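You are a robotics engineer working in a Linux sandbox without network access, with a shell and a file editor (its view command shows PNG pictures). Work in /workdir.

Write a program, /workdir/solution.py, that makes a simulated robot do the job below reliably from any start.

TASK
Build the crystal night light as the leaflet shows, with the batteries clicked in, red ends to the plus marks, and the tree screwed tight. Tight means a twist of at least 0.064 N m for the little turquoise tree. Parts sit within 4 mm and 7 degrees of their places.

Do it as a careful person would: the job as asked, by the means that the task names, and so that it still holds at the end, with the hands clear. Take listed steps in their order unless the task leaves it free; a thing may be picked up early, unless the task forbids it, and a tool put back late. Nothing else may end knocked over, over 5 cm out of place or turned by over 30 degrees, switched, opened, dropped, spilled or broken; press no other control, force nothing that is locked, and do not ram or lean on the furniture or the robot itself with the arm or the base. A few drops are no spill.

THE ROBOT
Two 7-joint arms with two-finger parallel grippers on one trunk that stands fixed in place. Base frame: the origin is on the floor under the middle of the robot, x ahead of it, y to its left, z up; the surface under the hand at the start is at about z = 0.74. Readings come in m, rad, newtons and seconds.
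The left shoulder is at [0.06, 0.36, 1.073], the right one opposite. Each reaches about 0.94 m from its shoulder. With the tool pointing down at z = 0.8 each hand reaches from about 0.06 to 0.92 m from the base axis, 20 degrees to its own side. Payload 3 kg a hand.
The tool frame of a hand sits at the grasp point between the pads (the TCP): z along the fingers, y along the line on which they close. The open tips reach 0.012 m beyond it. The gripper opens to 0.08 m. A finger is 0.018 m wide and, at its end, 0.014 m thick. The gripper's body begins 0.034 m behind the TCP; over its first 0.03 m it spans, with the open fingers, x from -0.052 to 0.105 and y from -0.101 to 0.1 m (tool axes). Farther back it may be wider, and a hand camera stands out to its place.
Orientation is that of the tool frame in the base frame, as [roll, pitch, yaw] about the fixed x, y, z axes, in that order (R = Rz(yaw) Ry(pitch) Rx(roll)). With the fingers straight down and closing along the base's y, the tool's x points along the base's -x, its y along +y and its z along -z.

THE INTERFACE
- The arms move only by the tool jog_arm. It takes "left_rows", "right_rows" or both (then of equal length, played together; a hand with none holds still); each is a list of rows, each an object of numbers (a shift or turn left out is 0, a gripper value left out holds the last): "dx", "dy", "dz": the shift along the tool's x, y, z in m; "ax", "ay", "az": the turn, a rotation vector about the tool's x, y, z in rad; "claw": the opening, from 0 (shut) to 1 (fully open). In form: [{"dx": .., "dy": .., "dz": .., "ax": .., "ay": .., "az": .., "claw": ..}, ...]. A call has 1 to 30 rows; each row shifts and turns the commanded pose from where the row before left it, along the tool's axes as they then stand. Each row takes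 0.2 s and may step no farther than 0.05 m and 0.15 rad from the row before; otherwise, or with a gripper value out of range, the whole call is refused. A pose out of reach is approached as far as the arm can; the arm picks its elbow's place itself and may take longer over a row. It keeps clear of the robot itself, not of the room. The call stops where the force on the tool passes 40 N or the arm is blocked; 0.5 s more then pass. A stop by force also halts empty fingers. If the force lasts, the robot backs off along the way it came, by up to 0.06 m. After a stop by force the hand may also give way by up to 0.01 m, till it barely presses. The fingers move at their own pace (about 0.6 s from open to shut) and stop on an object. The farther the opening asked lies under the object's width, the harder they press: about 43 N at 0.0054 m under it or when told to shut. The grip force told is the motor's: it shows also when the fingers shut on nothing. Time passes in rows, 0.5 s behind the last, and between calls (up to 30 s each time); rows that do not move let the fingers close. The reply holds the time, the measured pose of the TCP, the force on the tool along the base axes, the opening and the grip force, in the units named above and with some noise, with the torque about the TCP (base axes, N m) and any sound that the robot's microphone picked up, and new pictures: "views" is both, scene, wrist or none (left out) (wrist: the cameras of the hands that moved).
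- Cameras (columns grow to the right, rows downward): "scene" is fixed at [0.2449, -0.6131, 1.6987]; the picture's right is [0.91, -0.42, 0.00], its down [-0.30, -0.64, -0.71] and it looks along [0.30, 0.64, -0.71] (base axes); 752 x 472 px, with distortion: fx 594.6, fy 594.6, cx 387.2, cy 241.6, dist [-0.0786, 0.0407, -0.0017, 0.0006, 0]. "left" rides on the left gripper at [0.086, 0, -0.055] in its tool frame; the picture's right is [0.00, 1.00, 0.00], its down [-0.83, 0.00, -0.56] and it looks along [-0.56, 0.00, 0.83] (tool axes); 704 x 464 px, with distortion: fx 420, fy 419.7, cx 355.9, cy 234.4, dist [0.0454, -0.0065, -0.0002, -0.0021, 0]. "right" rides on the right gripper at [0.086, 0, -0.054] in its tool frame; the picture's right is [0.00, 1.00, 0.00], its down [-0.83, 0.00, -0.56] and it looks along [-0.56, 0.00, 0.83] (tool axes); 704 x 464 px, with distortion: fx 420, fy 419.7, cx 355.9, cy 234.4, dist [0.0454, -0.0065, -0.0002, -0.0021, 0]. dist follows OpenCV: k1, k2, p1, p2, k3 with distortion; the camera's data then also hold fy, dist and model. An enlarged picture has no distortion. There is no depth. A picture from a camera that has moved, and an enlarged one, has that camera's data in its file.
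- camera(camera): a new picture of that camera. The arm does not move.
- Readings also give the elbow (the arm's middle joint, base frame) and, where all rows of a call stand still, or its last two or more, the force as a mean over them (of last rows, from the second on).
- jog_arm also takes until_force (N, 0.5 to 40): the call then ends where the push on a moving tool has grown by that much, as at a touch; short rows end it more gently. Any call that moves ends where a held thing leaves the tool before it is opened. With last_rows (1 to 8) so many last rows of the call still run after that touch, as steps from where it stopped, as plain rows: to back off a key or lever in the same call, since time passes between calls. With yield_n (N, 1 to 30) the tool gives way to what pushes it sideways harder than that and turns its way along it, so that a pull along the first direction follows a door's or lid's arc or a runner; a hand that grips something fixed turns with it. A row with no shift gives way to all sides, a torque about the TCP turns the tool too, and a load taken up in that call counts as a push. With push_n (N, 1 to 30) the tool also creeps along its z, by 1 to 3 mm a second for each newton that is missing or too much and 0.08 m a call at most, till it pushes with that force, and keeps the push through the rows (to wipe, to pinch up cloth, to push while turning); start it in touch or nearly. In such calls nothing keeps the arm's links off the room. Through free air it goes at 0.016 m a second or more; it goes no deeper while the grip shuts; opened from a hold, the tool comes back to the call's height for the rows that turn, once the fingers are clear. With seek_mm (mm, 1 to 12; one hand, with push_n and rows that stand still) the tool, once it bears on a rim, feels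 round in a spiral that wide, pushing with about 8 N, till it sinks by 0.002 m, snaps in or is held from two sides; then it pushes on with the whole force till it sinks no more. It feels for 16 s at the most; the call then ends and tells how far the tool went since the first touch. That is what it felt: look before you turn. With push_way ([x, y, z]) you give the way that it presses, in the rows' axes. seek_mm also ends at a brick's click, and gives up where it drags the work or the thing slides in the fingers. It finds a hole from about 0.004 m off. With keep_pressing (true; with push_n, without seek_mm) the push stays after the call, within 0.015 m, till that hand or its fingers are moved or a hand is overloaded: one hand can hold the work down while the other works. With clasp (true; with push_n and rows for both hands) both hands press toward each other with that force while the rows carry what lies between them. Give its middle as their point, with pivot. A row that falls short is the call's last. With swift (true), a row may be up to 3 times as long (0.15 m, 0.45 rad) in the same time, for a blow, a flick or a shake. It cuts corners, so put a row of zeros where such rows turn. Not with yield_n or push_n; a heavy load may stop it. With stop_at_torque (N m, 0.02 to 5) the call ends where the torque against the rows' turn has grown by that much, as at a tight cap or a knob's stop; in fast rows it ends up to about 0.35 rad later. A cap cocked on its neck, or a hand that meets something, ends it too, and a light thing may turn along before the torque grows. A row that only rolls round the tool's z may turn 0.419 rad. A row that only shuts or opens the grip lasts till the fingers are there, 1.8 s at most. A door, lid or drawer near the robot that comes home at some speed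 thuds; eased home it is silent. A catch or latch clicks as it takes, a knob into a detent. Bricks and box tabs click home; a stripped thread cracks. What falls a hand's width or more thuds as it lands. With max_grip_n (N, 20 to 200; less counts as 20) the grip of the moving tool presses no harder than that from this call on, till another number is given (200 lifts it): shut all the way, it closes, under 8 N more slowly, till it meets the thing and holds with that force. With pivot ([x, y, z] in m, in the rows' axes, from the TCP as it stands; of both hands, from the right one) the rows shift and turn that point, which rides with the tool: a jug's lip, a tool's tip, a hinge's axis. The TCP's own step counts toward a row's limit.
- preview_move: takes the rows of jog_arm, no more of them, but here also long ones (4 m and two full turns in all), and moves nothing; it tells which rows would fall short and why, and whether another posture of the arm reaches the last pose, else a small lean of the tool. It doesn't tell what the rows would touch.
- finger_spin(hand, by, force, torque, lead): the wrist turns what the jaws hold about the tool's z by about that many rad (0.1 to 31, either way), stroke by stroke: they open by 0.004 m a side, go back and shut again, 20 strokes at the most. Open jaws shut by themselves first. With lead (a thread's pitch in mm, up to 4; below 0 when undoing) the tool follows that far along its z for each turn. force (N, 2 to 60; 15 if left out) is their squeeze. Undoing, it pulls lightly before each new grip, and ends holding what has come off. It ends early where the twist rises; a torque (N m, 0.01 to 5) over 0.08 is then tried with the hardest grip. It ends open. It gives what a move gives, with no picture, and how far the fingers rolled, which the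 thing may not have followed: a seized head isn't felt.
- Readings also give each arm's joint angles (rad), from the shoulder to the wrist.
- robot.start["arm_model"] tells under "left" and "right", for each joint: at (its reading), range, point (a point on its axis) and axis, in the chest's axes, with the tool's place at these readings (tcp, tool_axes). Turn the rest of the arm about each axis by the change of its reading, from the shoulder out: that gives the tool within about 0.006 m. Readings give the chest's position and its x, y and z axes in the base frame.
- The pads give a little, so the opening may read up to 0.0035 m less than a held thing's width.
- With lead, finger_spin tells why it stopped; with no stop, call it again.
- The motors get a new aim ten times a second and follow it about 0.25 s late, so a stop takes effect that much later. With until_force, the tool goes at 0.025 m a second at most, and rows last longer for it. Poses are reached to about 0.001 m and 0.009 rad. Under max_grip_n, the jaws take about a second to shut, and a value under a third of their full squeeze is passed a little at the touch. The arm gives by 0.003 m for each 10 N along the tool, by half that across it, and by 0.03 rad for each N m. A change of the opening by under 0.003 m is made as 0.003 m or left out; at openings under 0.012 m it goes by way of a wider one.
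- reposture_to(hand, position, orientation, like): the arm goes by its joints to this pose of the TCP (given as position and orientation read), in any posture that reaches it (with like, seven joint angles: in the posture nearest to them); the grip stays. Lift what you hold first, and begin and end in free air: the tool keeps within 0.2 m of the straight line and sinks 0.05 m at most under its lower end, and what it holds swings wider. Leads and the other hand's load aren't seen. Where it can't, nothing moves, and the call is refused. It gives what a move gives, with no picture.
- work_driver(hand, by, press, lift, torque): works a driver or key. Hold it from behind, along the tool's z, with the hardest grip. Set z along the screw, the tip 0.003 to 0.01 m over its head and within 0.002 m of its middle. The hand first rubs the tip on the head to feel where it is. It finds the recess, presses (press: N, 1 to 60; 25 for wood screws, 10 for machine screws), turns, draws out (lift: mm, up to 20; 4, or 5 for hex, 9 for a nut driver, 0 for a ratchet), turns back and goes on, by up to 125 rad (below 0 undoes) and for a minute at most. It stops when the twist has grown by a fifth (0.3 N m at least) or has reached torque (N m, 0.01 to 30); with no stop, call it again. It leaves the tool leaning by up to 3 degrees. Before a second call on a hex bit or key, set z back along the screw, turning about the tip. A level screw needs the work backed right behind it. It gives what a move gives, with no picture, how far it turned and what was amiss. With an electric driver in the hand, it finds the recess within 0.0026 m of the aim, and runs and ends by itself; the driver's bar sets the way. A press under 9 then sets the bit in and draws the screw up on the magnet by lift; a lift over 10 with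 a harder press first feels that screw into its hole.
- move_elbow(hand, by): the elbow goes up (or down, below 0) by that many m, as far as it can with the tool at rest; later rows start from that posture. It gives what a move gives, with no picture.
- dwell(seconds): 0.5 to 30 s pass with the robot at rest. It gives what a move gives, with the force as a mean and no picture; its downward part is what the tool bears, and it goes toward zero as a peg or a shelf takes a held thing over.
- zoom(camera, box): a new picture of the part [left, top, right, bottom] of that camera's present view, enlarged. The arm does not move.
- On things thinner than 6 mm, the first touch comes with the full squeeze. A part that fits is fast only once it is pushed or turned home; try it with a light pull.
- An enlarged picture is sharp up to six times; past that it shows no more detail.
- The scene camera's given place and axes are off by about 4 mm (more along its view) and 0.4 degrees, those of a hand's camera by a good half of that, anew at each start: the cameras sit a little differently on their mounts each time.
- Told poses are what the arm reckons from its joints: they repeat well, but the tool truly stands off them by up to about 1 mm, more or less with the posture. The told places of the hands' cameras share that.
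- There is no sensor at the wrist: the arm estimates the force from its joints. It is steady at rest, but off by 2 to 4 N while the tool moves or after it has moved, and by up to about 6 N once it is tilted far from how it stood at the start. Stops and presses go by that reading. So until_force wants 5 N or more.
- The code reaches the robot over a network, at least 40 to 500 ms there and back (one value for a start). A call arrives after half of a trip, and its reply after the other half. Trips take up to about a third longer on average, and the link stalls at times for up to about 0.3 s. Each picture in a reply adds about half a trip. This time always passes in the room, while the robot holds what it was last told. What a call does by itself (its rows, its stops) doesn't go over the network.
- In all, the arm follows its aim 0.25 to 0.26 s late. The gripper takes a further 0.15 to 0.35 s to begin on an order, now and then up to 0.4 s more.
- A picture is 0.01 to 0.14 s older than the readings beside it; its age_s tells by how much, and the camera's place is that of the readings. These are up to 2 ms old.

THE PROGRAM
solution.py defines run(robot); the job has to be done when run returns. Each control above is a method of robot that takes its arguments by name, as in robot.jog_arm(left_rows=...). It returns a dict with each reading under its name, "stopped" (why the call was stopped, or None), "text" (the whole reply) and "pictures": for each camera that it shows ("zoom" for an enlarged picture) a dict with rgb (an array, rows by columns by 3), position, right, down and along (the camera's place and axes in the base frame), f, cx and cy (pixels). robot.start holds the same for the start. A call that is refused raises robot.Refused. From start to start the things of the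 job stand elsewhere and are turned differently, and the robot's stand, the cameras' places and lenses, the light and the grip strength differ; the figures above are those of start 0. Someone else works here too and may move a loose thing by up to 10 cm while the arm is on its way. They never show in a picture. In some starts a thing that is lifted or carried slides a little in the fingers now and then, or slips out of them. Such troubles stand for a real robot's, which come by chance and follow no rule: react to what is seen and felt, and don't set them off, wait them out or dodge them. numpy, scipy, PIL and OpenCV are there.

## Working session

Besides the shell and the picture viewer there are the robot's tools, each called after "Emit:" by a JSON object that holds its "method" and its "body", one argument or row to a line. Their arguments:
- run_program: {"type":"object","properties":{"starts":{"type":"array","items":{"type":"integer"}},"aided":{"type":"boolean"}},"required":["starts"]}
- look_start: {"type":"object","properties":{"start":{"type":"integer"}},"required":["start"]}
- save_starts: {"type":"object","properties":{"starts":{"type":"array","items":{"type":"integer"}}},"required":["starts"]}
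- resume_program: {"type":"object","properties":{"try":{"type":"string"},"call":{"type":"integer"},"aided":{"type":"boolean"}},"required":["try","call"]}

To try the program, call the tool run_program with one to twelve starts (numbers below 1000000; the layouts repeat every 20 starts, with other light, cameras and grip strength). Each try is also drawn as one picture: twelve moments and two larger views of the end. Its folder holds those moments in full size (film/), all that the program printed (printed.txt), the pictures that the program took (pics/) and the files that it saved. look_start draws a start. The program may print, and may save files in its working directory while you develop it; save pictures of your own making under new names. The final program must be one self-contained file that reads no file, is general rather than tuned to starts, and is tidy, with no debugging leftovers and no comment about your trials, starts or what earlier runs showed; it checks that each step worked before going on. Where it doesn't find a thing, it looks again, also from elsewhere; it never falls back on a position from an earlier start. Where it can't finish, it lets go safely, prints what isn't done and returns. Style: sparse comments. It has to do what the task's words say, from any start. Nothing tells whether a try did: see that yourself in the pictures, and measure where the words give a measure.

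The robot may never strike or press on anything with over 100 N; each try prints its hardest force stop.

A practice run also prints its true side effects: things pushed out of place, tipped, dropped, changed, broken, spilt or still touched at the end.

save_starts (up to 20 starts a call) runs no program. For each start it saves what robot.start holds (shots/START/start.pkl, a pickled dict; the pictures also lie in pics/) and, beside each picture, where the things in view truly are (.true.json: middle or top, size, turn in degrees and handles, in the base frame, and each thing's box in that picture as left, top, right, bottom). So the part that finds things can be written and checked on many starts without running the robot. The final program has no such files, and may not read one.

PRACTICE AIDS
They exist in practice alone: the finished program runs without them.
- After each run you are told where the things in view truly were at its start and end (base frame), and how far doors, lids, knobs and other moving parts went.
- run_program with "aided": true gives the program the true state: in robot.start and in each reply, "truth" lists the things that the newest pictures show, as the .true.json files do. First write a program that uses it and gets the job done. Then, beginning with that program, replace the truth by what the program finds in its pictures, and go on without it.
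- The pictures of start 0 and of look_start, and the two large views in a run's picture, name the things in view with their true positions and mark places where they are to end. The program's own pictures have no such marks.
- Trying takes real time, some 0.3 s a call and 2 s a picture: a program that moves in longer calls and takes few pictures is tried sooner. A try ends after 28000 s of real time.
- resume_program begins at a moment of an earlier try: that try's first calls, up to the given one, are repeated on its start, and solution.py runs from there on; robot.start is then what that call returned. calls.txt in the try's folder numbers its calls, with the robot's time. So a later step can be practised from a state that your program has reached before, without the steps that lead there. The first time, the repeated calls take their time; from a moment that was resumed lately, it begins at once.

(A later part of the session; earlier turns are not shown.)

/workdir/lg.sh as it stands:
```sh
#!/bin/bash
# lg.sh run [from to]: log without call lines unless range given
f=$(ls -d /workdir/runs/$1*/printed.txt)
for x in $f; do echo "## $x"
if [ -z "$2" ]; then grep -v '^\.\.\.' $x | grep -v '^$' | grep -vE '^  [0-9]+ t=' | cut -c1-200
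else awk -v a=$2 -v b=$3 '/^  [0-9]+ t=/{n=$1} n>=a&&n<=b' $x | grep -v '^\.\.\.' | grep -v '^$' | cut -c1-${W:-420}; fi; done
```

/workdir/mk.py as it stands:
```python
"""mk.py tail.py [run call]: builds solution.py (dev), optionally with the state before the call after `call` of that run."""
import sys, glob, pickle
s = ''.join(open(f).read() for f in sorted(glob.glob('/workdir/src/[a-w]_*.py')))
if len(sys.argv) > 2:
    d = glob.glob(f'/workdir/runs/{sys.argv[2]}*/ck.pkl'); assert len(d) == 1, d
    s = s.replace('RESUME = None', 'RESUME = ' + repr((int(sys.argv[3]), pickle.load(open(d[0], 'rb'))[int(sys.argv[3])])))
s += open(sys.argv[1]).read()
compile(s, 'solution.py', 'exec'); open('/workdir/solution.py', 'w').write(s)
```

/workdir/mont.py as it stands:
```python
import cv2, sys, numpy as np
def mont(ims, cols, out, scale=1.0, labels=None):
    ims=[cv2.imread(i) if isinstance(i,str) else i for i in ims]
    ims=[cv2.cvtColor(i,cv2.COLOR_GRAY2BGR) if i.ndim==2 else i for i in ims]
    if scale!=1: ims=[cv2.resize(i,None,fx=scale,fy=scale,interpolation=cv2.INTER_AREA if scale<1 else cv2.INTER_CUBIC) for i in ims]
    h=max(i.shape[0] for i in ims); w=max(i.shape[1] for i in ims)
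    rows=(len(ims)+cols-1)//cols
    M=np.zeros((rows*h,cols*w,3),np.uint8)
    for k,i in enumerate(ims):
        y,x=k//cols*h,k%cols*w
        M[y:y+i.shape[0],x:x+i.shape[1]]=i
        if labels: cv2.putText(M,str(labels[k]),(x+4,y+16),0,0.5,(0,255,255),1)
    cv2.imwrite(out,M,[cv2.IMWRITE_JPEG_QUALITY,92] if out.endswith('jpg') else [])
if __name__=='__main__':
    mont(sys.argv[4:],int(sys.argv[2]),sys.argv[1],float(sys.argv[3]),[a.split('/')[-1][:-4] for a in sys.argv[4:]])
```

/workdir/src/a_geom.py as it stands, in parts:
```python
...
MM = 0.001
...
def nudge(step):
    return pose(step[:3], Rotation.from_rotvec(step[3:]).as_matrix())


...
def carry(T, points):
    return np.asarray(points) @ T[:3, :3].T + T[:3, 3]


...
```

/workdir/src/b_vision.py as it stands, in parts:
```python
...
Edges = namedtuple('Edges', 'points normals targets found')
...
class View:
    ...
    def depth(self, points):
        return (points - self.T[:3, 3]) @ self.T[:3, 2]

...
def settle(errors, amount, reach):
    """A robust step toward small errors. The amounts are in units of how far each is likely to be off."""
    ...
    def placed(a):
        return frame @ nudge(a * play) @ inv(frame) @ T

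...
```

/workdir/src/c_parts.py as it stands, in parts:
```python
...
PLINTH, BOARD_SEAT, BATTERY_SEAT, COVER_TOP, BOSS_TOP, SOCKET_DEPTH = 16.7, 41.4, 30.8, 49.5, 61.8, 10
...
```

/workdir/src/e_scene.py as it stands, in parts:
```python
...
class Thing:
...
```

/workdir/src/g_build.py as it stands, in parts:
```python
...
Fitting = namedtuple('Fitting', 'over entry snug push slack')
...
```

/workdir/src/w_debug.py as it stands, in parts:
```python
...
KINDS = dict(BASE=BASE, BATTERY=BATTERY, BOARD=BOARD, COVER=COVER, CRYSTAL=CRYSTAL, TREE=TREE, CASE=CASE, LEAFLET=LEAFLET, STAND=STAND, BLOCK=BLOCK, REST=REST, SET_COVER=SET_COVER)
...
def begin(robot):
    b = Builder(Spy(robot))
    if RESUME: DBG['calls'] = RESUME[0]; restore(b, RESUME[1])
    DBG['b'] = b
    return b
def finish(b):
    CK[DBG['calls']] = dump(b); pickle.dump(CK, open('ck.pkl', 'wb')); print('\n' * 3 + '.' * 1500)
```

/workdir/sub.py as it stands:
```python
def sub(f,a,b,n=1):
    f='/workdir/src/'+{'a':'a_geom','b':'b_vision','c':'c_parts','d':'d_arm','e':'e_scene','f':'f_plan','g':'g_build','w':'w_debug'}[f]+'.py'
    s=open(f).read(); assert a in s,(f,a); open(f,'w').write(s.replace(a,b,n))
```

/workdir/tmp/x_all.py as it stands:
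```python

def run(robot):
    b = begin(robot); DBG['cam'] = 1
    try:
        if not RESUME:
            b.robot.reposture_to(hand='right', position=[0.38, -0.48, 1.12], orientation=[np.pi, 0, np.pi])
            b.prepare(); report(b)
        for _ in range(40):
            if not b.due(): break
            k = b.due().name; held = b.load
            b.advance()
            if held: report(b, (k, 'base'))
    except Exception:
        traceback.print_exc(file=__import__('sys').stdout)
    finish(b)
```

Emit:
{"method": "run_program", "body": {
  "starts": [12],
  "aided": true
}}

```text
start 12: the program ran to its end; ended at 531 s after 303 calls; force stops 0; side effects: lamp tree is still touched; picture: runs/011_start12/film.png
truly, at the start (base frame, m): weighted lamp base middle [0.503, 0.209, 0.764], turned -14.0 degrees; green lamp board middle [0.434, 0.375, 0.746], turned 174.0 degrees; lamp cover middle [0.565, 0.373, 0.775], turned -97.0 degrees; rose quartz crystal middle [0.486, -0.075, 0.759], turned -115.0 degrees; rose quartz crystal middle [0.704, 0.175, 0.759], turned 77.0 degrees; rose quartz crystal middle [0.499, 0.082, 0.759], turned -88.0 degrees; rose quartz crystal middle [0.481, -0.132, 0.759], turned 62.0 degrees; clear case middle [0.768, 0.422, 0.822], turned 44.0 degrees; blue battery middle [0.613, -0.09, 0.747], turned -153.0 degrees; blue battery middle [0.684, -0.091, 0.747], turned 7.0 degrees; blue battery middle [0.65, 0.258, 0.747], turned 143.0 degrees; little turquoise tree middle [0.669, 0.088, 0.761], turned -125.0 degrees; green sign middle [0.681, -0.265, 0.779], turned -90.0 degrees; stand shelf middle [0.612, -0.265, 0.758], turned -90.0 degrees; shelf rest middle [0.561, -0.265, 0.754], turned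 -90.0 degrees; stand shelf middle [0.534, -0.265, 0.758], turned -90.0 degrees
truly, at the end (base frame, m): weighted lamp base middle [0.504, 0.21, 0.764], turned -14.0 degrees; lamp cover middle [0.504, 0.209, 0.793], turned -104.0 degrees; rose quartz crystal middle [0.544, 0.233, 0.818], turned -104.0 degrees; rose quartz crystal middle [0.481, 0.249, 0.818], turned 76.0 degrees; rose quartz crystal middle [0.529, 0.169, 0.818], turned -44.0 degrees; rose quartz crystal middle [0.465, 0.185, 0.818], turned 136.0 degrees; clear case middle [0.768, 0.422, 0.822], turned 44.0 degrees; little turquoise tree middle [0.506, 0.211, 0.871], turned 91.0 degrees; battery rest middle [0.476, 0.025, 0.748], turned -90.0 degrees; crystal block middle [0.606, 0.0, 0.748], turned -90.0 degrees; leaflet middle [0.87, 0.104, 0.873], turned -94.0 degrees; walnut stand base middle [0.583, -0.5, 0.749], turned -90.0 degrees; stepped side middle [0.583, -0.651, 0.85], turned -90.0 degrees; stand shelf middle [0.456, -0.265, 0.758], turned -90.0 degrees; stepped side middle [0.583, -0.699, 0.85], turned -90.0 degrees; stand shelf middle [0.534, -0.265, 0.758], turned -90.0 degrees
.  894.7] F=[ 1.4 -0.3  0.2] w=50.0 g=25   
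   cam [ 0.8 -1.1  0.8  0.3  0.4 -0.3] world [ 0.9  0.2 -1.3] [ 0.2 -0.2  0.5]
  303 t=531 jog 1 views=wrist p=[506.2 211.9 894.8] F=[ 1.4 -0.2  0.3] w=50.0 g=24   
[303] load tree 0.48 [ 0.06  0.04  0.18  0.06 -0.04  0.11]
[303] carrier 0.34 [ 0.61  1.47 -1.26  0.    0.    0.16]
Traceback (most recent call last):
  File "solution.py", line 1493, in run
    b.advance()
    ~~~~~~~~~^^
  File "solution.py", line 1405, in advance
    self.deliver()
    ~~~~~~~~~~~~^^
  File "solution.py", line 1395, in deliver
    return self.install(way[0])
           ~~~~~~~~~~~~^^^^^^^^
  File "solution.py", line 1374, in install
    self.line_up(place)
    ~~~~~~~~~~~~^^^^^^^
  File "solution.py", line 1338, in line_up
    self.check_carrier(view, slack)
    ~~~~~~~~~~~~~~~~~~^^^^^^^^^^^^^
  File "solution.py", line 1191, in check_carrier
    raise Trouble(f'the {carrier.kind.name} is not where it was')
<run_path>.Trouble: the cover is not where it was



.....................................................................................................................................................................................................................................................................................................................................................................................................................................................................................................................................................................................................................................................................................................................................................................................................................................................................................................................................................................................................................................................................................................................................................................................................................................................................................................................................................................................................................................................................................................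.......................................................
```

```bash
cd /workdir; grep '^   cam' runs/011_start12/printed.txt | awk 'NR%6==0' | head -14; ./lg.sh 011 | grep -v '^   cam' | grep -v '^     ' | cut -c1-130 | head -175
```

```text
   cam [ 0.6  0.6  1.5  0.1  0.6 -0.1] world [ 0.9  0.6 -1.3] [0.6 0.1 0.2]
   cam [ 0.6 -0.1  1.3  0.1  1.5 -0.8] world [ 0.9  0.1 -1.1] [ 0.7 -0.4  1.5]
   cam [-0.2 -1.3  1.   0.4  0.3 -0.7] world [ 0.6  0.5 -1.4] [ 0.2 -0.4  0.8]
   cam [ 0.7  0.2  1.5 -0.8 -0.1 -1.1] world [ 1.   0.6 -1.2] [-0.6 -0.7  1. ]
   cam [-0.8 -1.   1.  -0.7 -0.6 -0.1] world [ 0.4  0.7 -1.4] [ 0.6  0.6 -0.2]
   cam [ 0.6  0.   1.5 -0.1 -0.1 -0.1] world [ 0.9  0.5 -1.2] [-0.2 -0.1  0.1]
   cam [ 0.3 -1.3  0.5  0.7  0.6  0.3] world [ 0.7  0.6 -1.1] [ 0.3 -1.   0.1]
   cam [ 0.  -1.2  0.6  0.8  0.4 -0.3] world [ 0.5  0.3 -1.2] [ 0.3 -0.8  0.5]
   cam [ 0.7  0.4  1.2  0.6  0.4 -1.1] world [ 1.1  0.5 -0.8] [-0.2  0.6  1.2]
   cam [ 0.7 -1.1  0.8 -1.   0.7 -1.2] world [ 0.6  0.6 -1.2] [-1.  -0.   1.4]
   cam [ 1.  -0.   1.6 -0.7  1.7 -1. ] world [ 1.1  0.7 -1.4] [ 0.6 -0.8  1.7]
   cam [-0.1 -1.3  0.6  0.6  1.3 -0.4] world [ 0.4  0.6 -1.3] [-0.1 -1.   1.1]
## /workdir/runs/011_start12/printed.txt
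[22] calibration [ 0.79 -0.23  4.11 -0.39 -0.37 -2.2   1.29 -1.59  0.    0.    0.    0.44] [0.78 0.94 0.88 0.92]
[22] == take battery 2.0 [649.8  257.93 747.16] lean 0 0.0143 0.0303
[25] inspect battery False [0.94] [-0.34  0.82  0.    0.    0.    0.09]
[28] inspect battery False [0.96] [-0.02  0.12  0.    0.    0.    0.01]
[34] load battery 0.93 [-1.23  0.06  0.68 -0.03 -1.11 -0.52]
[37] load battery 0.93 [ 0.13 -0.03 -0.11 -0.02 -0.14  0.34]
[37] carrier 0.8 [-0.11 -0.16  0.    0.    0.   -0.13]
[39] load battery 0.93 [-0.11 -0.09  0.1   0.02  0.12  0.25]
[39] carrier 0.83 [ 0.16 -0.2  -0.    0.    0.    0.07]
[40] height [-0.28  0.33 16.87]
[41] height [ 0.42 -0.27 14.17]
[42] height [-0.08  0.33  0.07]
[43] height [ 0.12  0.03 -0.93]
[49] top [ 0.15 -0.15  0.74]
[50] top [ 0.45 -0.25  0.04]
[54] seated battery 0.91 [ 2.14 -0.45  1.54 -0.38 -1.53  0.49]
[54] == take battery 4.2 [612.26 -90.15 747.16] lean 10 0.0143 0.0303
[57] inspect battery False [0.94] [ 0.57 -0.07  0.    0.    0.   -0.23]
[59] inspect battery False [0.98] [-0.04  0.01  0.    0.    0.   -0.06]
[65] load battery 0.92 [-0.42  0.06  0.86  0.   -0.    0.16]
[67] load battery 0.92 [ 0.47  0.   -0.45 -0.    1.   -0.1 ]
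[67] carrier 0.97 [ 0.3   0.24 -0.    0.    0.   -0.07]
[69] load battery 0.92 [ 0.2   0.02 -0.22 -0.01  0.59  0.02]
[69] carrier 0.94 [ 0.04  0.07 -0.    0.    0.   -0.06]
[70] height [ 0.62 -0.73 17.14]
[71] height [-0.48  0.47 14.24]
[72] height [-0.58  0.07  5.54]
[73] height [-0.38 -0.03  0.34]
[79] top [0.94 0.42 2.06]
[80] top [ 0.74 -0.78  1.06]
[84] seated battery 0.91 [-0.23  0.77  1.48 -9.23  4.32  0.32]
[84] == take battery 6.4 [684.08 -90.69 747.16] lean 10 0.0143 0.0303
[87] inspect battery False [0.92] [-0.47 -0.21  0.    0.    0.    0.43]
[89] inspect battery False [0.95] [-0.03  0.01  0.    0.    0.   -0.08]
[95] load battery 0.92 [-0.99  0.05 -0.05 -0.02  0.95 -0.27]
[98] load battery 0.92 [ 0.17  0.02 -0.12  0.    0.09 -0.16]
[98] carrier 0.92 [ 0.42  0.84 -0.    0.    0.    0.18]
[100] load battery 0.92 [ 0.    0.01 -0.01  0.    0.02 -0.05]
[100] carrier 0.91 [ 0.19 -0.   -0.    0.    0.   -0.01]
[101] height [ 0.15 -0.4  17.08]
[102] height [-0.65  0.2  12.98]
[103] height [-0.15 -0.3   3.98]
[104] height [ 0.05 -0.2  -0.22]
[110] top [ 1.07 -0.11  0.61]
[111] top [ 1.47  0.39 -0.19]
[115] seated battery 0.9 [-0.29 -0.1   0.15  0.19  0.75 -0.16]
[115] == take board 2.0 [433.63 374.78 745.9 ] lean 0 0.017 0.033
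[118] inspect board False [0.88 0.82] [ 0.2   0.55  0.    0.    0.   -0.17]
[120] inspect board False [0.83 0.71] [-0.04  0.08  0.    0.    0.   -0.09]
[126] load board 0.91 [-0.65 -0.32  0.76 -0.6   0.29  0.05]
[129] load board 0.9 [ 0.62  0.19 -0.17  0.23 -0.46 -0.31]
[129] carrier 0.87 [-0.14 -0.25 -0.    0.    0.   -0.15]
[131] load board 0.91 [0.02 0.06 0.   0.11 0.03 0.06]
[131] carrier 0.89 [ 0.1   0.09 -0.    0.    0.    0.  ]
[132] height [ 0.37 -0.23 11.82]
[133] height [-0.63  0.17  9.32]
[134] height [0.67 0.27 0.22]
[135] height [0.77 0.17 0.02]
[139] seated board 0.96 [ 0.34  0.6   0.37 -0.08  0.12  0.08]
[139] == take cover 0.7 [564.64 372.41 775.5 ] lean 0 0.0238 0.0398
[142] inspect cover False [0.97] [ 0.14  0.49  0.    0.    0.   -0.06]
[144] inspect cover False [0.98] [0.09 0.12 0.   0.   0.   0.01]
[150] load cover 0.96 [-0.09 -0.06  0.77  0.   -0.15 -0.02]
[153] load cover 0.98 [-0.01 -0.01  0.01 -0.02  0.02 -0.01]
[153] carrier 0.87 [ 0.18 -0.16 -0.    0.    0.    0.11]
[155] load cover 0.98 [-0.   -0.01  0.   -0.01  0.   -0.01]
[155] carrier 0.67 [-0.01  0.16 -0.    0.    0.    0.06]
[156] height [ 0.23  0.11 30.62]
[157] height [-0.17 -0.39 27.82]
[158] height [ 0.23 -0.49  0.72]
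[159] height [ 0.33 -0.49  0.52]
[163] seated cover 0.99 [ 0.33 -0.1   0.71 -0.01 -0.12 -0.19]
[163] == take crystal 0.9 [499.22  81.5  758.75] lean 0 0.013900000000000001 0.029900000000000003
[166] inspect crystal False [0.9  0.69 0.91] [ 0.18 -0.15 -0.    0.    0.   47.95]
[166] == take crystal 1.0 [499.41  81.35 758.75] lean 0 0.013900000000000001 0.029900000000000003
[169] inspect crystal False [0.91 0.9  0.78] [-0.19 -0.04 -0.    0.    0.    1.02]
[171] inspect crystal False [0.96 0.95 0.84] [-0.05  0.03 -0.    0.    0.   -0.31]
[177] load crystal 0.84 [ 0.63  0.04 -0.38 -0.02  0.04 -0.41]
[180] load crystal 0.81 [ 0.06 -0.04  0.11 -0.02 -0.56 -0.2 ]
[180] carrier 0.94 [ 0.44 -0.96 -0.    0.    0.   -0.49]
[182] load crystal 0.83 [-0.14  0.   -0.05  0.    0.82 -0.12]
[182] carrier 0.93 [ 0.06  0.28 -0.    0.    0.    0.24]
[183] height [-0.24  0.51 14.72]
[184] height [ 0.26  0.01 12.12]
[185] height [ 0.26 -0.29 11.02]
[186] height [ 0.16 -0.49  2.92]
[190] seated crystal 0.88 [ 0.01 -0.3   3.52  0.1  -0.31  0.46]
[190] == take crystal 1.1 [486.75 -75.67 758.75] lean 0 0.013900000000000001 0.029900000000000003
[193] inspect crystal False [0.91 0.9  0.76] [-0.55 -0.11  0.    0.    0.    1.11]
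[195] inspect crystal False [0.95 0.95 0.85] [0.15 0.12 0.   0.   0.   0.06]
[201] load crystal 0.83 [-0.22  0.   -0.01  0.13  0.75 -0.28]
[204] load crystal 0.83 [ 0.29 -0.04 -0.13  0.02 -0.55  0.16]
[204] carrier 0.93 [-0.31 -0.23 -0.    0.    0.    0.2 ]
[206] load crystal 0.83 [ 0.01  0.05  0.02  0.05  0.17 -0.01]
[206] carrier 0.95 [-0.2  -0.02 -0.    0.    0.   -0.01]
[207] height [ 1.14  0.03 15.12]
[208] height [-0.56  0.03 11.62]
[209] height [-0.06 -0.17  2.82]
[210] height [ 0.34 -0.17  2.82]
[214] seated crystal 0.88 [ 0.7   0.07  3.62 -0.16  0.17 -0.01]
[214] == take crystal 1.3 [704.17 175.26 758.75] lean 0 0.013900000000000001 0.029900000000000003
[217] inspect crystal False [0.91 0.74 0.91] [ 0.23  0.24  0.    0.    0.   -3.08]
[219] inspect crystal False [0.92 0.86 0.78] [-0.01 -0.37  0.    0.    0.   -0.44]
[225] load crystal 0.81 [ 0.31  0.01 -0.15  0.02  0.17 -0.13]
[228] load crystal 0.81 [ 0.22 -0.01 -0.12  0.   -0.32 -0.13]
[228] carrier 0.98 [ 0.45 -0.35 -0.    0.    0.   -0.15]
[230] load crystal 0.81 [ 0.36  0.01 -0.2  -0.03 -0.26  0.26]
[230] carrier 0.96 [-0.09 -0.09 -0.    0.    0.    0.04]
[231] height [-0.08  0.25 15.48]
[232] height [ 0.02  0.05 12.08]
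[233] height [-0.18  0.25  3.28]
[234] height [-0.18  0.25  3.28]
[238] seated crystal 0.88 [-0.38  0.49  3.61  0.1   0.22  0.32]
[238] == take crystal 1.3 [ 481.58 -132.41  758.75] lean 0 0.013900000000000001 0.029900000000000003
[241] inspect crystal False [0.91 0.74 0.91] [ 0.11  0.06  0.    0.    0.   -6.67]
[241] == take crystal 1.4 [ 481.69 -132.35  758.75] lean 0 0.013900000000000001 0.029900000000000003
[244] inspect crystal False [0.91 0.81 0.86] [-0.13 -0.03  0.    0.    0.   -0.53]
[246] inspect crystal False [0.93 0.91 0.85] [-0.28  0.12  0.    0.    0.    0.14]
[252] load crystal 0.85 [ 0.3  -0.01 -0.2   0.06 -0.33 -0.41]
[254] load crystal 0.79 [-0.09 -0.    0.02 -0.03  0.11 -0.08]
[254] carrier 0.98 [ 0.06  0.39 -0.01  0.    0.    0.05]
[256] load crystal 0.85 [ 0.02 -0.01  0.08 -0.03 -0.09  0.12]
[256] carrier 0.9 [ 0.05 -0.13 -0.05  0.    0.   -0.  ]
[257] height [ 0.2  -0.32 15.63]
[258] height [-0.1   0.78 11.23]
[259] height [-0.4   0.08  3.33]
[260] height [-0.2  -0.12  3.33]
[264] seated crystal 0.88 [-0.78 -0.07  4.03  0.2   0.38  0.07]
[264] == take tree 4.2 [669.34  87.71 760.93] lean 40 0.05 0.066
[268] inspect tree False [0.51] [ 0.5   0.07  0.    0.    0.   -0.91]
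[270] inspect tree False [0.49] [-0.01 -0.21  0.   -0.   -0.    0.23]
[276] load tree 0.53 [ 0.77 -0.23 -0.38  0.14 -1.46 -0.71]
[279] load tree 0.56 [ 0.12 -0.01  0.01  0.03 -0.25 -0.12]
[285] inspect tree False [0.46] [ 0.45  1.06  0.    0.    0.   90.  ]
[285] == take tree 1.0 [501.45 -65.94 774.  ] lean 0 0.05 0.066
[288] inspect tree False [0.43] [ 0.12 -0.   -0.    0.    0.    0.  ]
[290] inspect tree False [0.43] [0.08 0.01 0.   0.   0.   0.  ]
[296] load tree 0.61 [-0.87 -0.42  1.75  0.31 -0.26  0.14]
[299] load tree 0.55 [-0.58 -0.    0.38  0.05  0.34  0.11]
[299] carrier 0.66 [ 1.08  0.29 -0.26  0.    0.    0.02]
[303] load tree 0.48 [ 0.06  0.04  0.18  0.06 -0.04  0.11]
[303] carrier 0.34 [ 0.61  1.47 -1.26  0.    0.    0.16]
Traceback (most recent call last):
  File "solution.py", line 1493, in run
    b.advance()
    ~~~~~~~~~^^
  File "solution.py", line 1405, in advance
    self.deliver()
    ~~~~~~~~~~~~^^
  File "solution.py", line 1395, in deliver
    return self.install(way[0])
  File "solution.py", line 1374, in install
    self.line_up(place)
    ~~~~~~~~~~~~^^^^^^^
  File "solution.py", line 1338, in line_up
    self.check_carrier(view, slack)
    ~~~~~~~~~~~~~~~~~~^^^^^^^^^^^^^
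  File "solution.py", line 1191, in check_carrier
    raise Trouble(f'the {carrier.kind.name} is not where it was')
<run_path>.Trouble: the cover is not where it was
```

```bash
cd /workdir; python - <<'EOF'
from sub import sub
sub('a',"""def step_of(T):""","""def rigid(T):
    return nudge(step_of(T))


def step_of(T):""")
sub('b',"""        amount = settle(errors, amount, reach * MM)
    return placed(amount)""","""        amount = settle(errors, amount, reach * MM)
    return rigid(placed(amount))""")
sub('e',"thing.T = change @ thing.T","thing.T = rigid(change @ thing.T)")
sub('w',"Thing(KINDS[t[0]], np.array(t[1]), t[2])","Thing(KINDS[t[0]], rigid(np.array(t[1])), t[2])")
EOF
cd runs/011_start12; python ../../mont.py ../../tmp/m.jpg 3 0.6 ov_270* ov_279* ov_285* ov_290* ov_299* ov_182* ov_155* ov_131* ov_171*; cd ../..; ./lg.sh 011 183 187; ./lg.sh 011 264 296 | grep -v cam | grep -v '^\[' | grep -v '^     '|cut -c1-130
```

```text
## /workdir/runs/011_start12/printed.txt
  183 t=336 jog 3 until=7 p=[528.4 169.4 835.9] F=[ 0.  -0.6  0.5] w=13.2 g=24   
[183] height [-0.24  0.51 14.72]
  184 t=337 jog 3 until=7 p=[528.9 168.9 833.3] F=[-0.1 -0.1  1.6] w=13.2 g=24   
[184] height [ 0.26  0.01 12.12]
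  185 t=339 jog 11 until=7 p=[528.9 168.6 832.2] F=[-0.5 -0.4  1. ] w=13.2 g=24  row 5: touch 
[185] height [ 0.26 -0.29 11.02]
  186 t=342 jog 12 push_=12 seek_=3 p=[528.8 168.4 824.1] F=[ 0.3 -1.1  1.2] w=13.2 g=24  row 12: it sank and bears again, or is held from two sides; the commanded pose is now the measured one the left tool went since the first touch: [-0.0001, -0.0005, -0.0079]
[186] height [ 0.16 -0.49  2.92]
  187 t=343 jog 2  p=[528.8 168.4 824.1] F=[ 0.1 -1.   1.2] w=23.2 g=0   
## /workdir/runs/011_start12/printed.txt
  264 t=466 jog 1 views=wrist p=[465.4 184.1 885.4] F=[-0.3 -1.4  0.7] w=23.2 g=0   
  265 t=470 rep 0  p=[556.9 143.8 900.4] F=[ 0.2 -0.8  2. ] w=23.2 g=0   
  266 t=472 rep 0  p=[647.3 124.8 824.5] F=[0.4 0.4 2.9] w=23.2 g=0   
  267 t=473 jog 2  p=[647.2 124.9 824.6] F=[0.4 0.5 2.9] w=65.8 g=0   
  268 t=474 jog 1 views=wrist p=[647.2 124.9 824.6] F=[0.4 0.4 2.9] w=65.8 g=0   
  269 t=476 jog 6  p=[653.4 115.6 793.3] F=[-0.2  0.5  1.2] w=65.8 g=0   
  270 t=477 jog 1 views=wrist p=[653.3 115.6 793.5] F=[-0.2  0.4  0.9] w=65.8 g=0   
  271 t=478 jog 4 until=9 p=[655.9 112.3 782.5] F=[0.6 1.  2.5] w=65.8 g=0   
  272 t=480 jog 7 until=9 p=[658.7 106.9 768.4] F=[ 2.4 -0.2  2.7] w=65.8 g=0   
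  273 t=482 jog 3 max_g=50 p=[658.4 106.7 768.3] F=[1.8 0.6 2.2] w=51.2 g=24   
  274 t=484 jog 4  p=[658.1 107.  782.9] F=[0.4 0.9 0.7] w=51.2 g=23   
  275 t=485 jog 2  p=[657.9 107.  808. ] F=[0.8 0.8 1.7] w=51.2 g=24   
  276 t=485 jog 1 views=wrist p=[658. 107. 808.] F=[0.5 1.  1.9] w=51.2 g=24   
  277 t=488 rep 0  p=[624.7  56.6 857.5] F=[ 0.9 -0.7  1. ] w=51.2 g=24   
  278 t=493 rep 0  p=[501.1 -66.1 842.4] F=[1.2 0.3 0.2] w=51.2 g=24   
  279 t=493 jog 1 views=wrist p=[501.  -66.  842.3] F=[1.  0.3 0.2] w=51.2 g=24   
  280 t=495 jog 2  p=[501.6 -66.6 822.7] F=[ 1.7 -0.5  1.6] w=51.2 g=24   
  281 t=500 jog 23 until=6 p=[501.6 -65.8 797.8] F=[0.9 0.1 1.9] w=51.2 g=24  row 23: touch 
  282 t=502 jog 2  p=[501.6 -65.8 797.8] F=[ 0.9 -0.4  1.7] w=63.2 g=0   
  283 t=503 jog 5  p=[501.7 -61.  817.2] F=[ 0.9 -0.6  0.8] w=63.2 g=0   
  284 t=504 jog 3  p=[501.  -48.  854.5] F=[ 0.2 -1.6  1.9] w=63.2 g=0   
  285 t=505 jog 1 views=wrist p=[501.4 -48.  854.9] F=[ 0.1 -1.2  1.7] w=63.2 g=0   
  286 t=508 rep 0  p=[502.  -66.1 858.1] F=[-0.3 -2.2  0.6] w=63.2 g=0   
  287 t=510 jog 2  p=[502.  -66.1 858.1] F=[-0.2 -2.1  0.8] w=66.2 g=0   
  288 t=510 jog 1 views=wrist p=[502.  -66.1 858.1] F=[ 0.  -2.   0.8] w=66.2 g=0   
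  289 t=512 jog 6  p=[501.4 -65.9 825.5] F=[-0.6 -0.3  2. ] w=66.2 g=0   
  290 t=513 jog 1 views=wrist p=[501.4 -65.9 825.6] F=[-0.8 -0.3  2.1] w=66.2 g=0   
  291 t=515 jog 4 until=9 p=[501.1 -65.9 814.4] F=[ 0.1 -1.4  0.9] w=66.2 g=0   
  292 t=517 jog 7 until=9 p=[502.7 -65.7 798.2] F=[ 1.3 -1.3  0.9] w=66.2 g=0   
  293 t=519 jog 3 max_g=50 p=[502.7 -65.8 798.2] F=[ 1.5 -1.3  0.9] w=50.0 g=24   
  294 t=520 jog 4  p=[502.  -65.1 812.6] F=[-0.3 -0.6  0.8] w=50.0 g=24   
  295 t=522 jog 2  p=[502.2 -64.8 838.3] F=[-1.6 -1.2  0.4] w=50.0 g=24   
  296 t=522 jog 1 views=wrist p=[502.2 -65.  837.9] F=[-1.7 -1.3  0.3] w=50.0 g=24   
```

View /workdir/tmp/m.jpg

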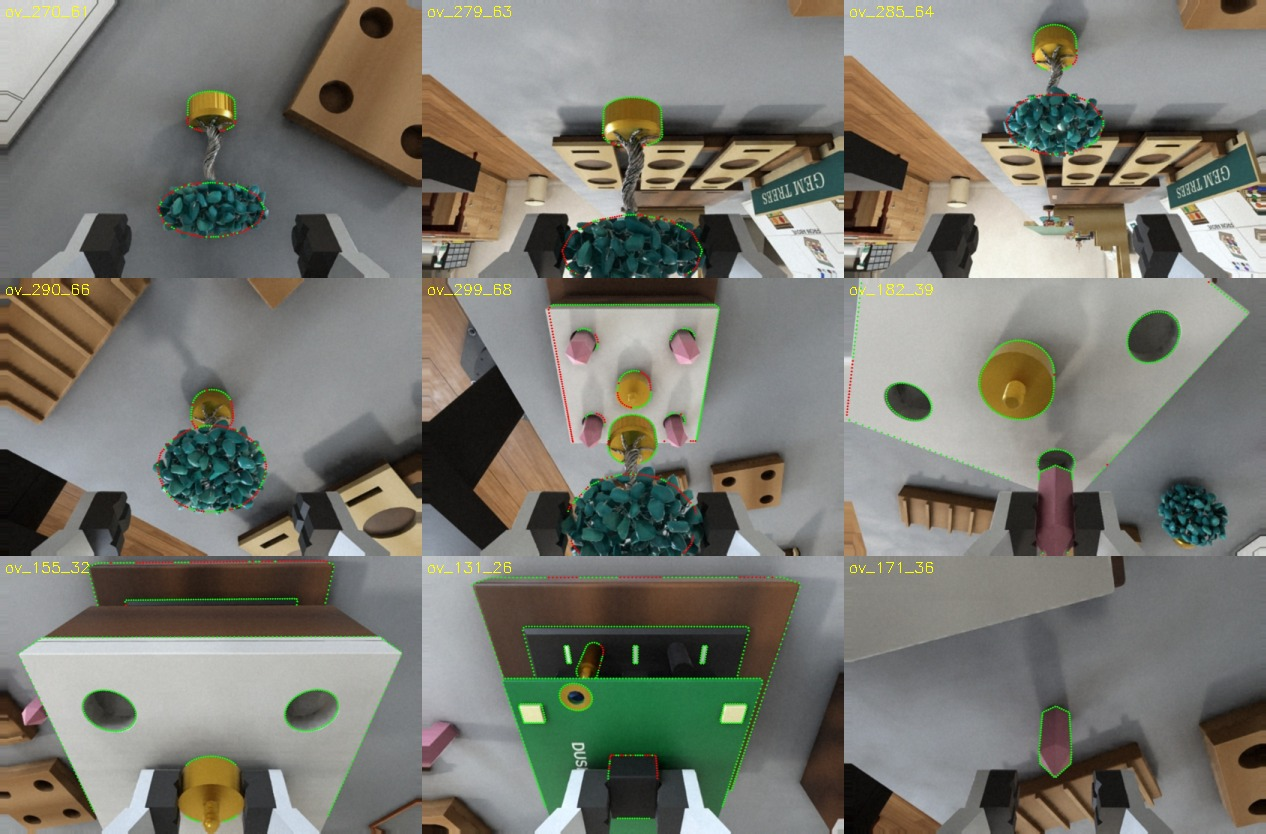

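```bash
cd /workdir; python - <<'EOF'
from sub import sub
sub('b',"Edges = namedtuple('Edges', 'points normals targets found')","Edges = namedtuple('Edges', 'points normals targets found roughness')")
sub('b',"""    for tone in set(tones):
        own = tones == tone
        distance = np.median(view.depth(carry(T, points[own])))
        span = int(np.clip(reach * view.f / distance, 2, 60))""","""    roughness = np.where(tones == 'teal', 3, 1)
    for tone in set(tones):
        own = tones == tone
        distance = np.median(view.depth(carry(T, points[own])))
        span = int(np.clip(max(reach, roughness[own][0] * 0.5 * MM) * view.f / distance, 2, 60))""")
sub('b',"return Edges(points, normals, targets, found)","return Edges(points, normals, targets, found, roughness)")
sub('b',"return pixels * view.depth(world) / view.f","return pixels * view.depth(world) / view.f / edges.roughness")
sub('b',"max(reach, roughness[own][0] * 0.5 * MM)","(reach + (roughness[own][0] - 1) * MM)")
sub('c',"PLINTH, BOARD_SEAT, BATTERY_SEAT, COVER_TOP, BOSS_TOP, SOCKET_DEPTH = 16.7, 41.4, 30.8, 49.5, 61.8, 10","PLINTH, BOARD_SEAT, BATTERY_SEAT, COVER_TOP, BOSS_TOP, SOCKET_DEPTH = 16.7, 41.4, 30.8, 49.5, 61.8, 7")
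sub('g',"CRYSTAL: Fitting(45, 10, 6, 12, 10)","CRYSTAL: Fitting(42, 8, 4, 12, 10)")
sub('g',"""lead=1.0))
""","""lead=1.0))
        print(self.arm.text)
""")
EOF
sed -i "s/; DBG\['cam'\] = 1//" tmp/x_all.py; python mk.py tmp/x_all.py 011 296
```

```text
(no output)
```

Emit:
{"method": "resume_program", "body": {
  "try": "011_start12",
  "call": 296,
  "aided": true
}}

```text
start 12: the program ran to its end; ended at 641 s after 32 calls; force stops 0; side effects: lamp case is still touched; picture: runs/012_start12/film.png
truly, at the start (base frame, m): weighted lamp base middle [0.503, 0.209, 0.764], turned -14.0 degrees; green lamp board middle [0.434, 0.375, 0.746], turned 174.0 degrees; lamp cover middle [0.565, 0.373, 0.775], turned -97.0 degrees; rose quartz crystal middle [0.486, -0.075, 0.759], turned -115.0 degrees; rose quartz crystal middle [0.704, 0.175, 0.759], turned 77.0 degrees; rose quartz crystal middle [0.499, 0.082, 0.759], turned -88.0 degrees; rose quartz crystal middle [0.481, -0.132, 0.759], turned 62.0 degrees; clear case middle [0.768, 0.422, 0.822], turned 44.0 degrees; blue battery middle [0.613, -0.09, 0.747], turned -153.0 degrees; blue battery middle [0.684, -0.091, 0.747], turned 7.0 degrees; blue battery middle [0.65, 0.258, 0.747], turned 143.0 degrees; little turquoise tree middle [0.669, 0.088, 0.761], turned -125.0 degrees; green sign middle [0.681, -0.265, 0.779], turned -90.0 degrees; stand shelf middle [0.612, -0.265, 0.758], turned -90.0 degrees; shelf rest middle [0.561, -0.265, 0.754], turned -90.0 degrees; stand shelf middle [0.534, -0.265, 0.758], turned -90.0 degrees
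truly, at the end (base frame, m): weighted lamp base middle [0.504, 0.21, 0.764], turned -14.0 degrees; lamp cover middle [0.503, 0.211, 0.793], turned -104.0 degrees; rose quartz crystal middle [0.543, 0.234, 0.818], turned -104.0 degrees; rose quartz crystal middle [0.48, 0.25, 0.818], turned 76.0 degrees; rose quartz crystal middle [0.528, 0.17, 0.818], turned -44.0 degrees; rose quartz crystal middle [0.464, 0.187, 0.818], turned 136.0 degrees; clear case middle [0.503, 0.208, 0.896], turned -14.0 degrees; little turquoise tree middle [0.503, 0.211, 0.855], turned 170.0 degrees; battery rest middle [0.476, 0.025, 0.748], turned -90.0 degrees; crystal block middle [0.606, 0.0, 0.748], turned -90.0 degrees; leaflet middle [0.87, 0.104, 0.873], turned -94.0 degrees; walnut stand base middle [0.583, -0.5, 0.749], turned -90.0 degrees; stepped side middle [0.583, -0.651, 0.85], turned -90.0 degrees; stand shelf middle [0.456, -0.265, 0.758], turned -90.0 degrees; stepped side middle [0.583, -0.699, 0.85], turned -90.0 degrees; stand shelf middle [0.534, -0.265, 0.758], turned -90.0 degrees
rier 0.67 [-1.33 -0.33  0.    0.    0.    0.01]
  327 t=640 jog 12  p=[503.3 208.5 973.8] F=[ 0.9  0.  -2. ] w=23.8 g=24   
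  328 t=641 jog 1 views=wrist p=[503.3 208.5 974.1] F=[ 1.1  0.  -2. ] w=23.8 g=24   
[328] load case 0.9 [-0.02  0.01  0.   -0.01 -0.07 -0.01]
[328] carrier 0.38 [-0.14 -0.2   0.    0.    0.   -0.05]
Traceback (most recent call last):
  File "solution.py", line 1499, in run
    b.advance()
    ~~~~~~~~~^^
  File "solution.py", line 1411, in advance
    self.deliver()
    ~~~~~~~~~~~~^^
  File "solution.py", line 1401, in deliver
    return self.install(way[0])
           ~~~~~~~~~~~~^^^^^^^^
  File "solution.py", line 1380, in install
    self.line_up(place)
    ~~~~~~~~~~~~^^^^^^^
  File "solution.py", line 1343, in line_up
    self.check_carrier(view, slack)
    ~~~~~~~~~~~~~~~~~~^^^^^^^^^^^^^
  File "solution.py", line 1196, in check_carrier
    raise Trouble(f'the {carrier.kind.name} is not where it was')
<run_path>.Trouble: the cover is not where it was



............................................................................................................................................................................................................................................................................................................................................................................................................................................................................................................................................................................................................................................................................................................................................................................................................................................................................................................................................................................................................................................................................................................................................................................................................................................................................................................................................................................................................................................................................................................................................................
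```

```bash
cd /workdir; ./lg.sh 012 0 999 | grep -v '^right_' | cut -c1-330
```

```text
## /workdir/runs/012_start12/printed.txt
  297 t=524 rep 0  p=[527.7  77.1 938.8] F=[ 0.2 -1.9 -0.6] w=50.0 g=23   
  298 t=526 rep 0  p=[504.4 209.9 924. ] F=[ 0.8 -2.1  0.2] w=50.0 g=24   
  299 t=528 jog 1  p=[506.4 210.6 923.3] F=[ 0.  -2.1 -0.6] w=50.0 g=24   
  300 t=528 jog 1  p=[505.5 211.5 923.1] F=[ 0.1 -0.6  0.7] w=50.0 g=24   
  301 t=529 jog 1 views=wrist p=[505.6 211.5 923.1] F=[ 0.  -0.5  0.8] w=50.0 g=24   
[301] load tree 0.78 [-0.33  0.05  0.43  0.13  0.05  0.18]
[301] carrier 0.97 [0.14 0.18 0.   0.   0.   0.05]
  302 t=531 jog 4  p=[505.  210.7 896.5] F=[ 0.5 -1.9  0.1] w=50.0 g=24   
  303 t=532 jog 1 views=wrist p=[505.1 210.7 896.6] F=[ 0.4 -1.8  0.1] w=50.0 g=24   
[303] load tree 0.67 [0.   0.16 0.03 0.12 0.2  0.06]
[303] carrier 0.97 [ 0.06  0.02  0.    0.    0.   -0.08]
  304 t=533 jog 3 until=7 p=[505.1 210.7 893.9] F=[-0.3 -0.6  1.3] w=50.0 g=24   
[304] height [-0.35 -0.31 15.  ]
  305 t=534 jog 3 until=7 p=[505.6 211.  891.1] F=[ 0.  -0.4  1.6] w=50.0 g=24   
[305] height [ 0.15 -0.01 12.2 ]
  306 t=538 jog 11 until=7 p=[504.8 210.5 881.1] F=[-1.3 -1.3  2.1] w=49.8 g=24  row 11: touch 
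[306] height [-0.65 -0.51  2.2 ]
  307 t=540 jog 12 push_=5 p=[504.8 210.8 881. ] F=[-2.  -1.8  4.6] w=49.8 g=24   
[307] height [-0.65 -0.21  2.1 ]
  308 t=608 fin 0 by=25.0 force=20.0 torqu=0.09 lead=1.0 p=[503.4 210.8 879.4] F=[ 0.5 -0.4  1.6] w=75.0 g=0   fingers rolled: 17.453 strokes: 7
time_s: 608.4
left_position: [0.5034, 0.2108, 0.8794]
left_orientation: [3.14, -0.007, -0.433]
left_ft_force: [0.5, -0.4, 1.6]
left_mean force: [0.57, -0.51, 1.57]
left_wrist_torque: [0.05, 0.15, -0.06]
left_width: 0.075
left_grip_force: 0.0
left_joint angles: [-0.003, 0.115, 0.318, 2.513, -0.068, 0.513, -3.203]
left_elbow: [0.1739, 0.3351, 1.378]
chest position: [-0.0, -0.0001, 1.0731]
chest axes: [[1.0, 0.0, 0.0], [0.0, 1.0, 0.0], [0.0, 0.0, 1.0]]
fingers rolled: 17.453
strokes: 7
  309 t=610 jog 2  p=[503.4 210.8 879.4] F=[ 0.5 -0.5  1.8] w=80.0 g=0   
  310 t=612 jog 5  p=[503.4 211.1 899.1] F=[-1.  -0.2 -0.3] w=80.0 g=0   
  311 t=613 jog 3  p=[502.6 211.1 939.3] F=[ 0.  -2.5  0.4] w=80.0 g=0   
  312 t=614 jog 1 views=wrist p=[502.5 210.9 939.1] F=[-0.1 -2.4  0.3] w=80.0 g=0   
[312] seated tree 0.67 [  1.73   0.63   2.69  -3.81  -0.43 130.93]
     base m=0.54 [504.8 209.1 764. ] yaw -14.1 lean 0.0 err [ 0.8 -0.9  0. ] yaw -14.0 tilt 0
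     tree m=1.00 [504.8 209.1 852.5] yaw 30.9 lean 0.0 err [ 1.8 -1.9 -2.5] yaw 170.0 tilt 0
[312] == take case 1.2 [768.08 422.3  822.  ] lean 0 0.0232 0.0392
  313 t=618 rep 0  p=[768.2 422.4 959.1] F=[ 0.5 -1.9  1.3] w=80.0 g=0   
  314 t=620 jog 2  p=[768.2 422.3 959.2] F=[ 0.9 -0.7  1.8] w=38.8 g=0   
  315 t=621 jog 1 views=wrist p=[768.2 422.3 959.2] F=[ 0.9 -0.7  1.9] w=38.8 g=0   
[315] inspect case False [0.8] [-0.13  0.17  0.    0.    0.    0.07]
  316 t=623 jog 6  p=[767.6 423.1 926.5] F=[ 0.7 -0.9  2.3] w=38.8 g=0   
  317 t=624 jog 1 views=wrist p=[767.7 423.2 926.5] F=[ 0.9 -1.   2.3] w=38.8 g=0   
[317] inspect case False [0.84] [ 0.22 -0.27  0.    0.    0.    0.01]
  318 t=625 jog 4 until=9 p=[767.9 421.4 914.8] F=[ 1.2 -1.1  1.9] w=38.8 g=0   
  319 t=627 jog 7 until=9 p=[767.9 422.5 900.1] F=[ 0.9 -1.9  1.9] w=38.8 g=0   
  320 t=629 jog 3 max_g=70 p=[767.7 422.5 900.1] F=[ 0.1 -2.3  1.8] w=23.8 g=24   
  321 t=631 jog 4  p=[768.2 423.  913.8] F=[ 1.6 -0.2 -2.6] w=23.8 g=24   
  322 t=632 jog 2  p=[768.  422.9 939.4] F=[ 0.1 -1.2 -3.9] w=23.8 g=24   
  323 t=632 jog 1 views=wrist p=[768.1 422.9 939.2] F=[-0.2 -1.  -3.8] w=23.8 g=24   
[323] load case 0.95 [ 0.21 -0.02 -0.15  0.05 -0.1   0.08]
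  324 t=634 rep 0  p=[ 659.4  288.9 1081.9] F=[-1.  -2.  -0.1] w=23.8 g=24   
  325 t=636 rep 0  p=[ 504.7  209.3 1066.9] F=[ 0.5 -1.5 -2.4] w=23.8 g=24   
  326 t=637 jog 1 views=wrist p=[ 505.1  209.7 1066.9] F=[ 0.5 -1.4 -2.3] w=23.8 g=24   
[326] load case 0.9 [0.02 0.02 0.   0.03 0.03 0.03]
[326] carrier 0.67 [-1.33 -0.33  0.    0.    0.    0.01]
  327 t=640 jog 12  p=[503.3 208.5 973.8] F=[ 0.9  0.  -2. ] w=23.8 g=24   
  328 t=641 jog 1 views=wrist p=[503.3 208.5 974.1] F=[ 1.1  0.  -2. ] w=23.8 g=24   
[328] load case 0.9 [-0.02  0.01  0.   -0.01 -0.07 -0.01]
[328] carrier 0.38 [-0.14 -0.2   0.    0.    0.   -0.05]
Traceback (most recent call last):
  File "solution.py", line 1499, in run
    b.advance()
    ~~~~~~~~~^^
  File "solution.py", line 1411, in advance
    self.deliver()
    ~~~~~~~~~~~~^^
  File "solution.py", line 1401, in deliver
    return self.install(way[0])
           ~~~~~~~~~~~~^^^^^^^^
  File "solution.py", line 1380, in install
    self.line_up(place)
    ~~~~~~~~~~~~^^^^^^^
  File "solution.py", line 1343, in line_up
    self.check_carrier(view, slack)
    ~~~~~~~~~~~~~~~~~~^^^^^^^^^^^^^
  File "solution.py", line 1196, in check_carrier
    raise Trouble(f'the {carrier.kind.name} is not where it was')
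<run_path>.Trouble: the cover is not where it was
```

```bash
cd /workdir; grep -E '^     tree' runs/011_start12/printed.txt | head -3; cat > tmp/x_spin.py <<'EOF'

def run(robot):
    b = begin(robot); arm = b.arm
    def tr():
        r = b.robot.jog_arm(left_rows=[{}], views='both')
        print([(t['name'][:14], t['centre'], t['yaw'], t['tilt'], t['foot_top_z']) for t in r['truth'] if t['name'] in ('little turquoise tree', 'lamp cover', 'weighted lamp base')][:3])
    tr()
    for k in range(9):
        r = b.robot.finger_spin(hand='left', by=4.0 if k < 6 else 12.0, force=20.0, torque=0.09, lead=1.0)
        print({a: v for a, v in r.items() if not a.startswith(('left_', 'right_', 'chest')) and a not in ('text', 'truth', 'pictures')}, r['left_wrist_torque'], r['left_joint angles'][6])
        tr()
    finish(b)
EOF
python mk.py tmp/x_spin.py 012 307
```

```text
     tree m=0.66 [669.3  87.7 760.9] yaw 120.9 lean 75.3 err [ 0.3 -0.3 -0.1] yaw -125.0 tilt 76
     tree m=1.00 [501.4 -65.9 774. ] yaw 0.0 lean 0.0 err [ 0.4 -0.9  0. ] yaw 60.0 tilt 0
```

Emit:
{"method": "resume_program", "body": {
  "try": "012_start12",
  "call": 307,
  "aided": true
}}

```text
start 12: the program ran to its end; ended at 717 s after 19 calls; force stops 0; side effects: none; picture: runs/013_start12/film.png
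truly, at the start (base frame, m): weighted lamp base middle [0.503, 0.209, 0.764], turned -14.0 degrees; green lamp board middle [0.434, 0.375, 0.746], turned 174.0 degrees; lamp cover middle [0.565, 0.373, 0.775], turned -97.0 degrees; rose quartz crystal middle [0.486, -0.075, 0.759], turned -115.0 degrees; rose quartz crystal middle [0.704, 0.175, 0.759], turned 77.0 degrees; rose quartz crystal middle [0.499, 0.082, 0.759], turned -88.0 degrees; rose quartz crystal middle [0.481, -0.132, 0.759], turned 62.0 degrees; clear case middle [0.768, 0.422, 0.822], turned 44.0 degrees; blue battery middle [0.613, -0.09, 0.747], turned -153.0 degrees; blue battery middle [0.684, -0.091, 0.747], turned 7.0 degrees; blue battery middle [0.65, 0.258, 0.747], turned 143.0 degrees; little turquoise tree middle [0.669, 0.088, 0.761], turned -125.0 degrees; green sign middle [0.681, -0.265, 0.779], turned -90.0 degrees; stand shelf middle [0.612, -0.265, 0.758], turned -90.0 degrees; shelf rest middle [0.561, -0.265, 0.754], turned -90.0 degrees; stand shelf middle [0.534, -0.265, 0.758], turned -90.0 degrees
truly, at the end (base frame, m): weighted lamp base middle [0.503, 0.211, 0.764], turned -30.0 degrees; lamp cover middle [0.503, 0.21, 0.793], turned -119.0 degrees; rose quartz crystal middle [0.548, 0.223, 0.818], turned -122.0 degrees; rose quartz crystal middle [0.49, 0.255, 0.818], turned 61.0 degrees; rose quartz crystal middle [0.516, 0.165, 0.818], turned -60.0 degrees; rose quartz crystal middle [0.459, 0.198, 0.818], turned 122.0 degrees; clear case middle [0.768, 0.422, 0.822], turned 44.0 degrees; little turquoise tree middle [0.503, 0.21, 0.855], turned 76.0 degrees; battery rest middle [0.476, 0.025, 0.748], turned -90.0 degrees; crystal block middle [0.606,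 0.0, 0.748], turned -90.0 degrees; leaflet middle [0.87, 0.104, 0.873], turned -94.0 degrees; walnut stand base middle [0.583, -0.5, 0.749], turned -90.0 degrees; stepped side middle [0.583, -0.651, 0.85], turned -90.0 degrees; stand shelf middle [0.456, -0.265, 0.758], turned -90.0 degrees; stepped side middle [0.583, -0.699, 0.85], turned -90.0 degrees; stand shelf middle [0.534, -0.265, 0.758], turned -90.0 degrees
 'time_s': 701.4, 'fingers rolled': 0.035, 'strokes': 2} [0.19, -0.02, -0.04] -0.635
  324 t=702 jog 1 views=both p=[502.6 211.5 882.5] F=[-0.9 -1.8  1.1] w=75.0 g=0   
[('weighted lamp ', [0.503, 0.21, 0.764], -25.0, 0, [0.74, 0.788]), ('lamp cover', [0.503, 0.21, 0.793], -114.0, 0, [0.758, 0.829]), ('little turquoi', [0.503, 0.21, 0.855], 81.0, 0, [0.82, 0.889])]
  325 t=716 fin 0 by=12.0 force=20.0 torqu=0.09 lead=1.0 p=[502.5 211.7 882.5] F=[-0.6 -0.9  2. ] w=75.0 g=0  the twist at the wrist rose to the torque asked for fingers rolled: 0.035 strokes: 2
{'stopped': 'the twist at the wrist rose to the torque asked for', 'time_s': 716.1, 'fingers rolled': 0.035, 'strokes': 2} [0.25, 0.17, -0.06] -0.73
  326 t=717 jog 1 views=both p=[502.5 211.7 882.5] F=[-0.7 -0.9  1.9] w=75.0 g=0   
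[('weighted lamp ', [0.503, 0.211, 0.764], -30.0, 0, [0.74, 0.788]), ('lamp cover', [0.503, 0.21, 0.793], -119.0, 0, [0.758, 0.829]), ('little turquoi', [0.503, 0.21, 0.855], 76.0, 0, [0.82, 0.889])]



............................................................................................................................................................................................................................................................................................................................................................................................................................................................................................................................................................................................................................................................................................................................................................................................................................................................................................................................................................................................................................................................................................................................................................................................................................................................................................................................................................................................................................................................................................................................................................
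```

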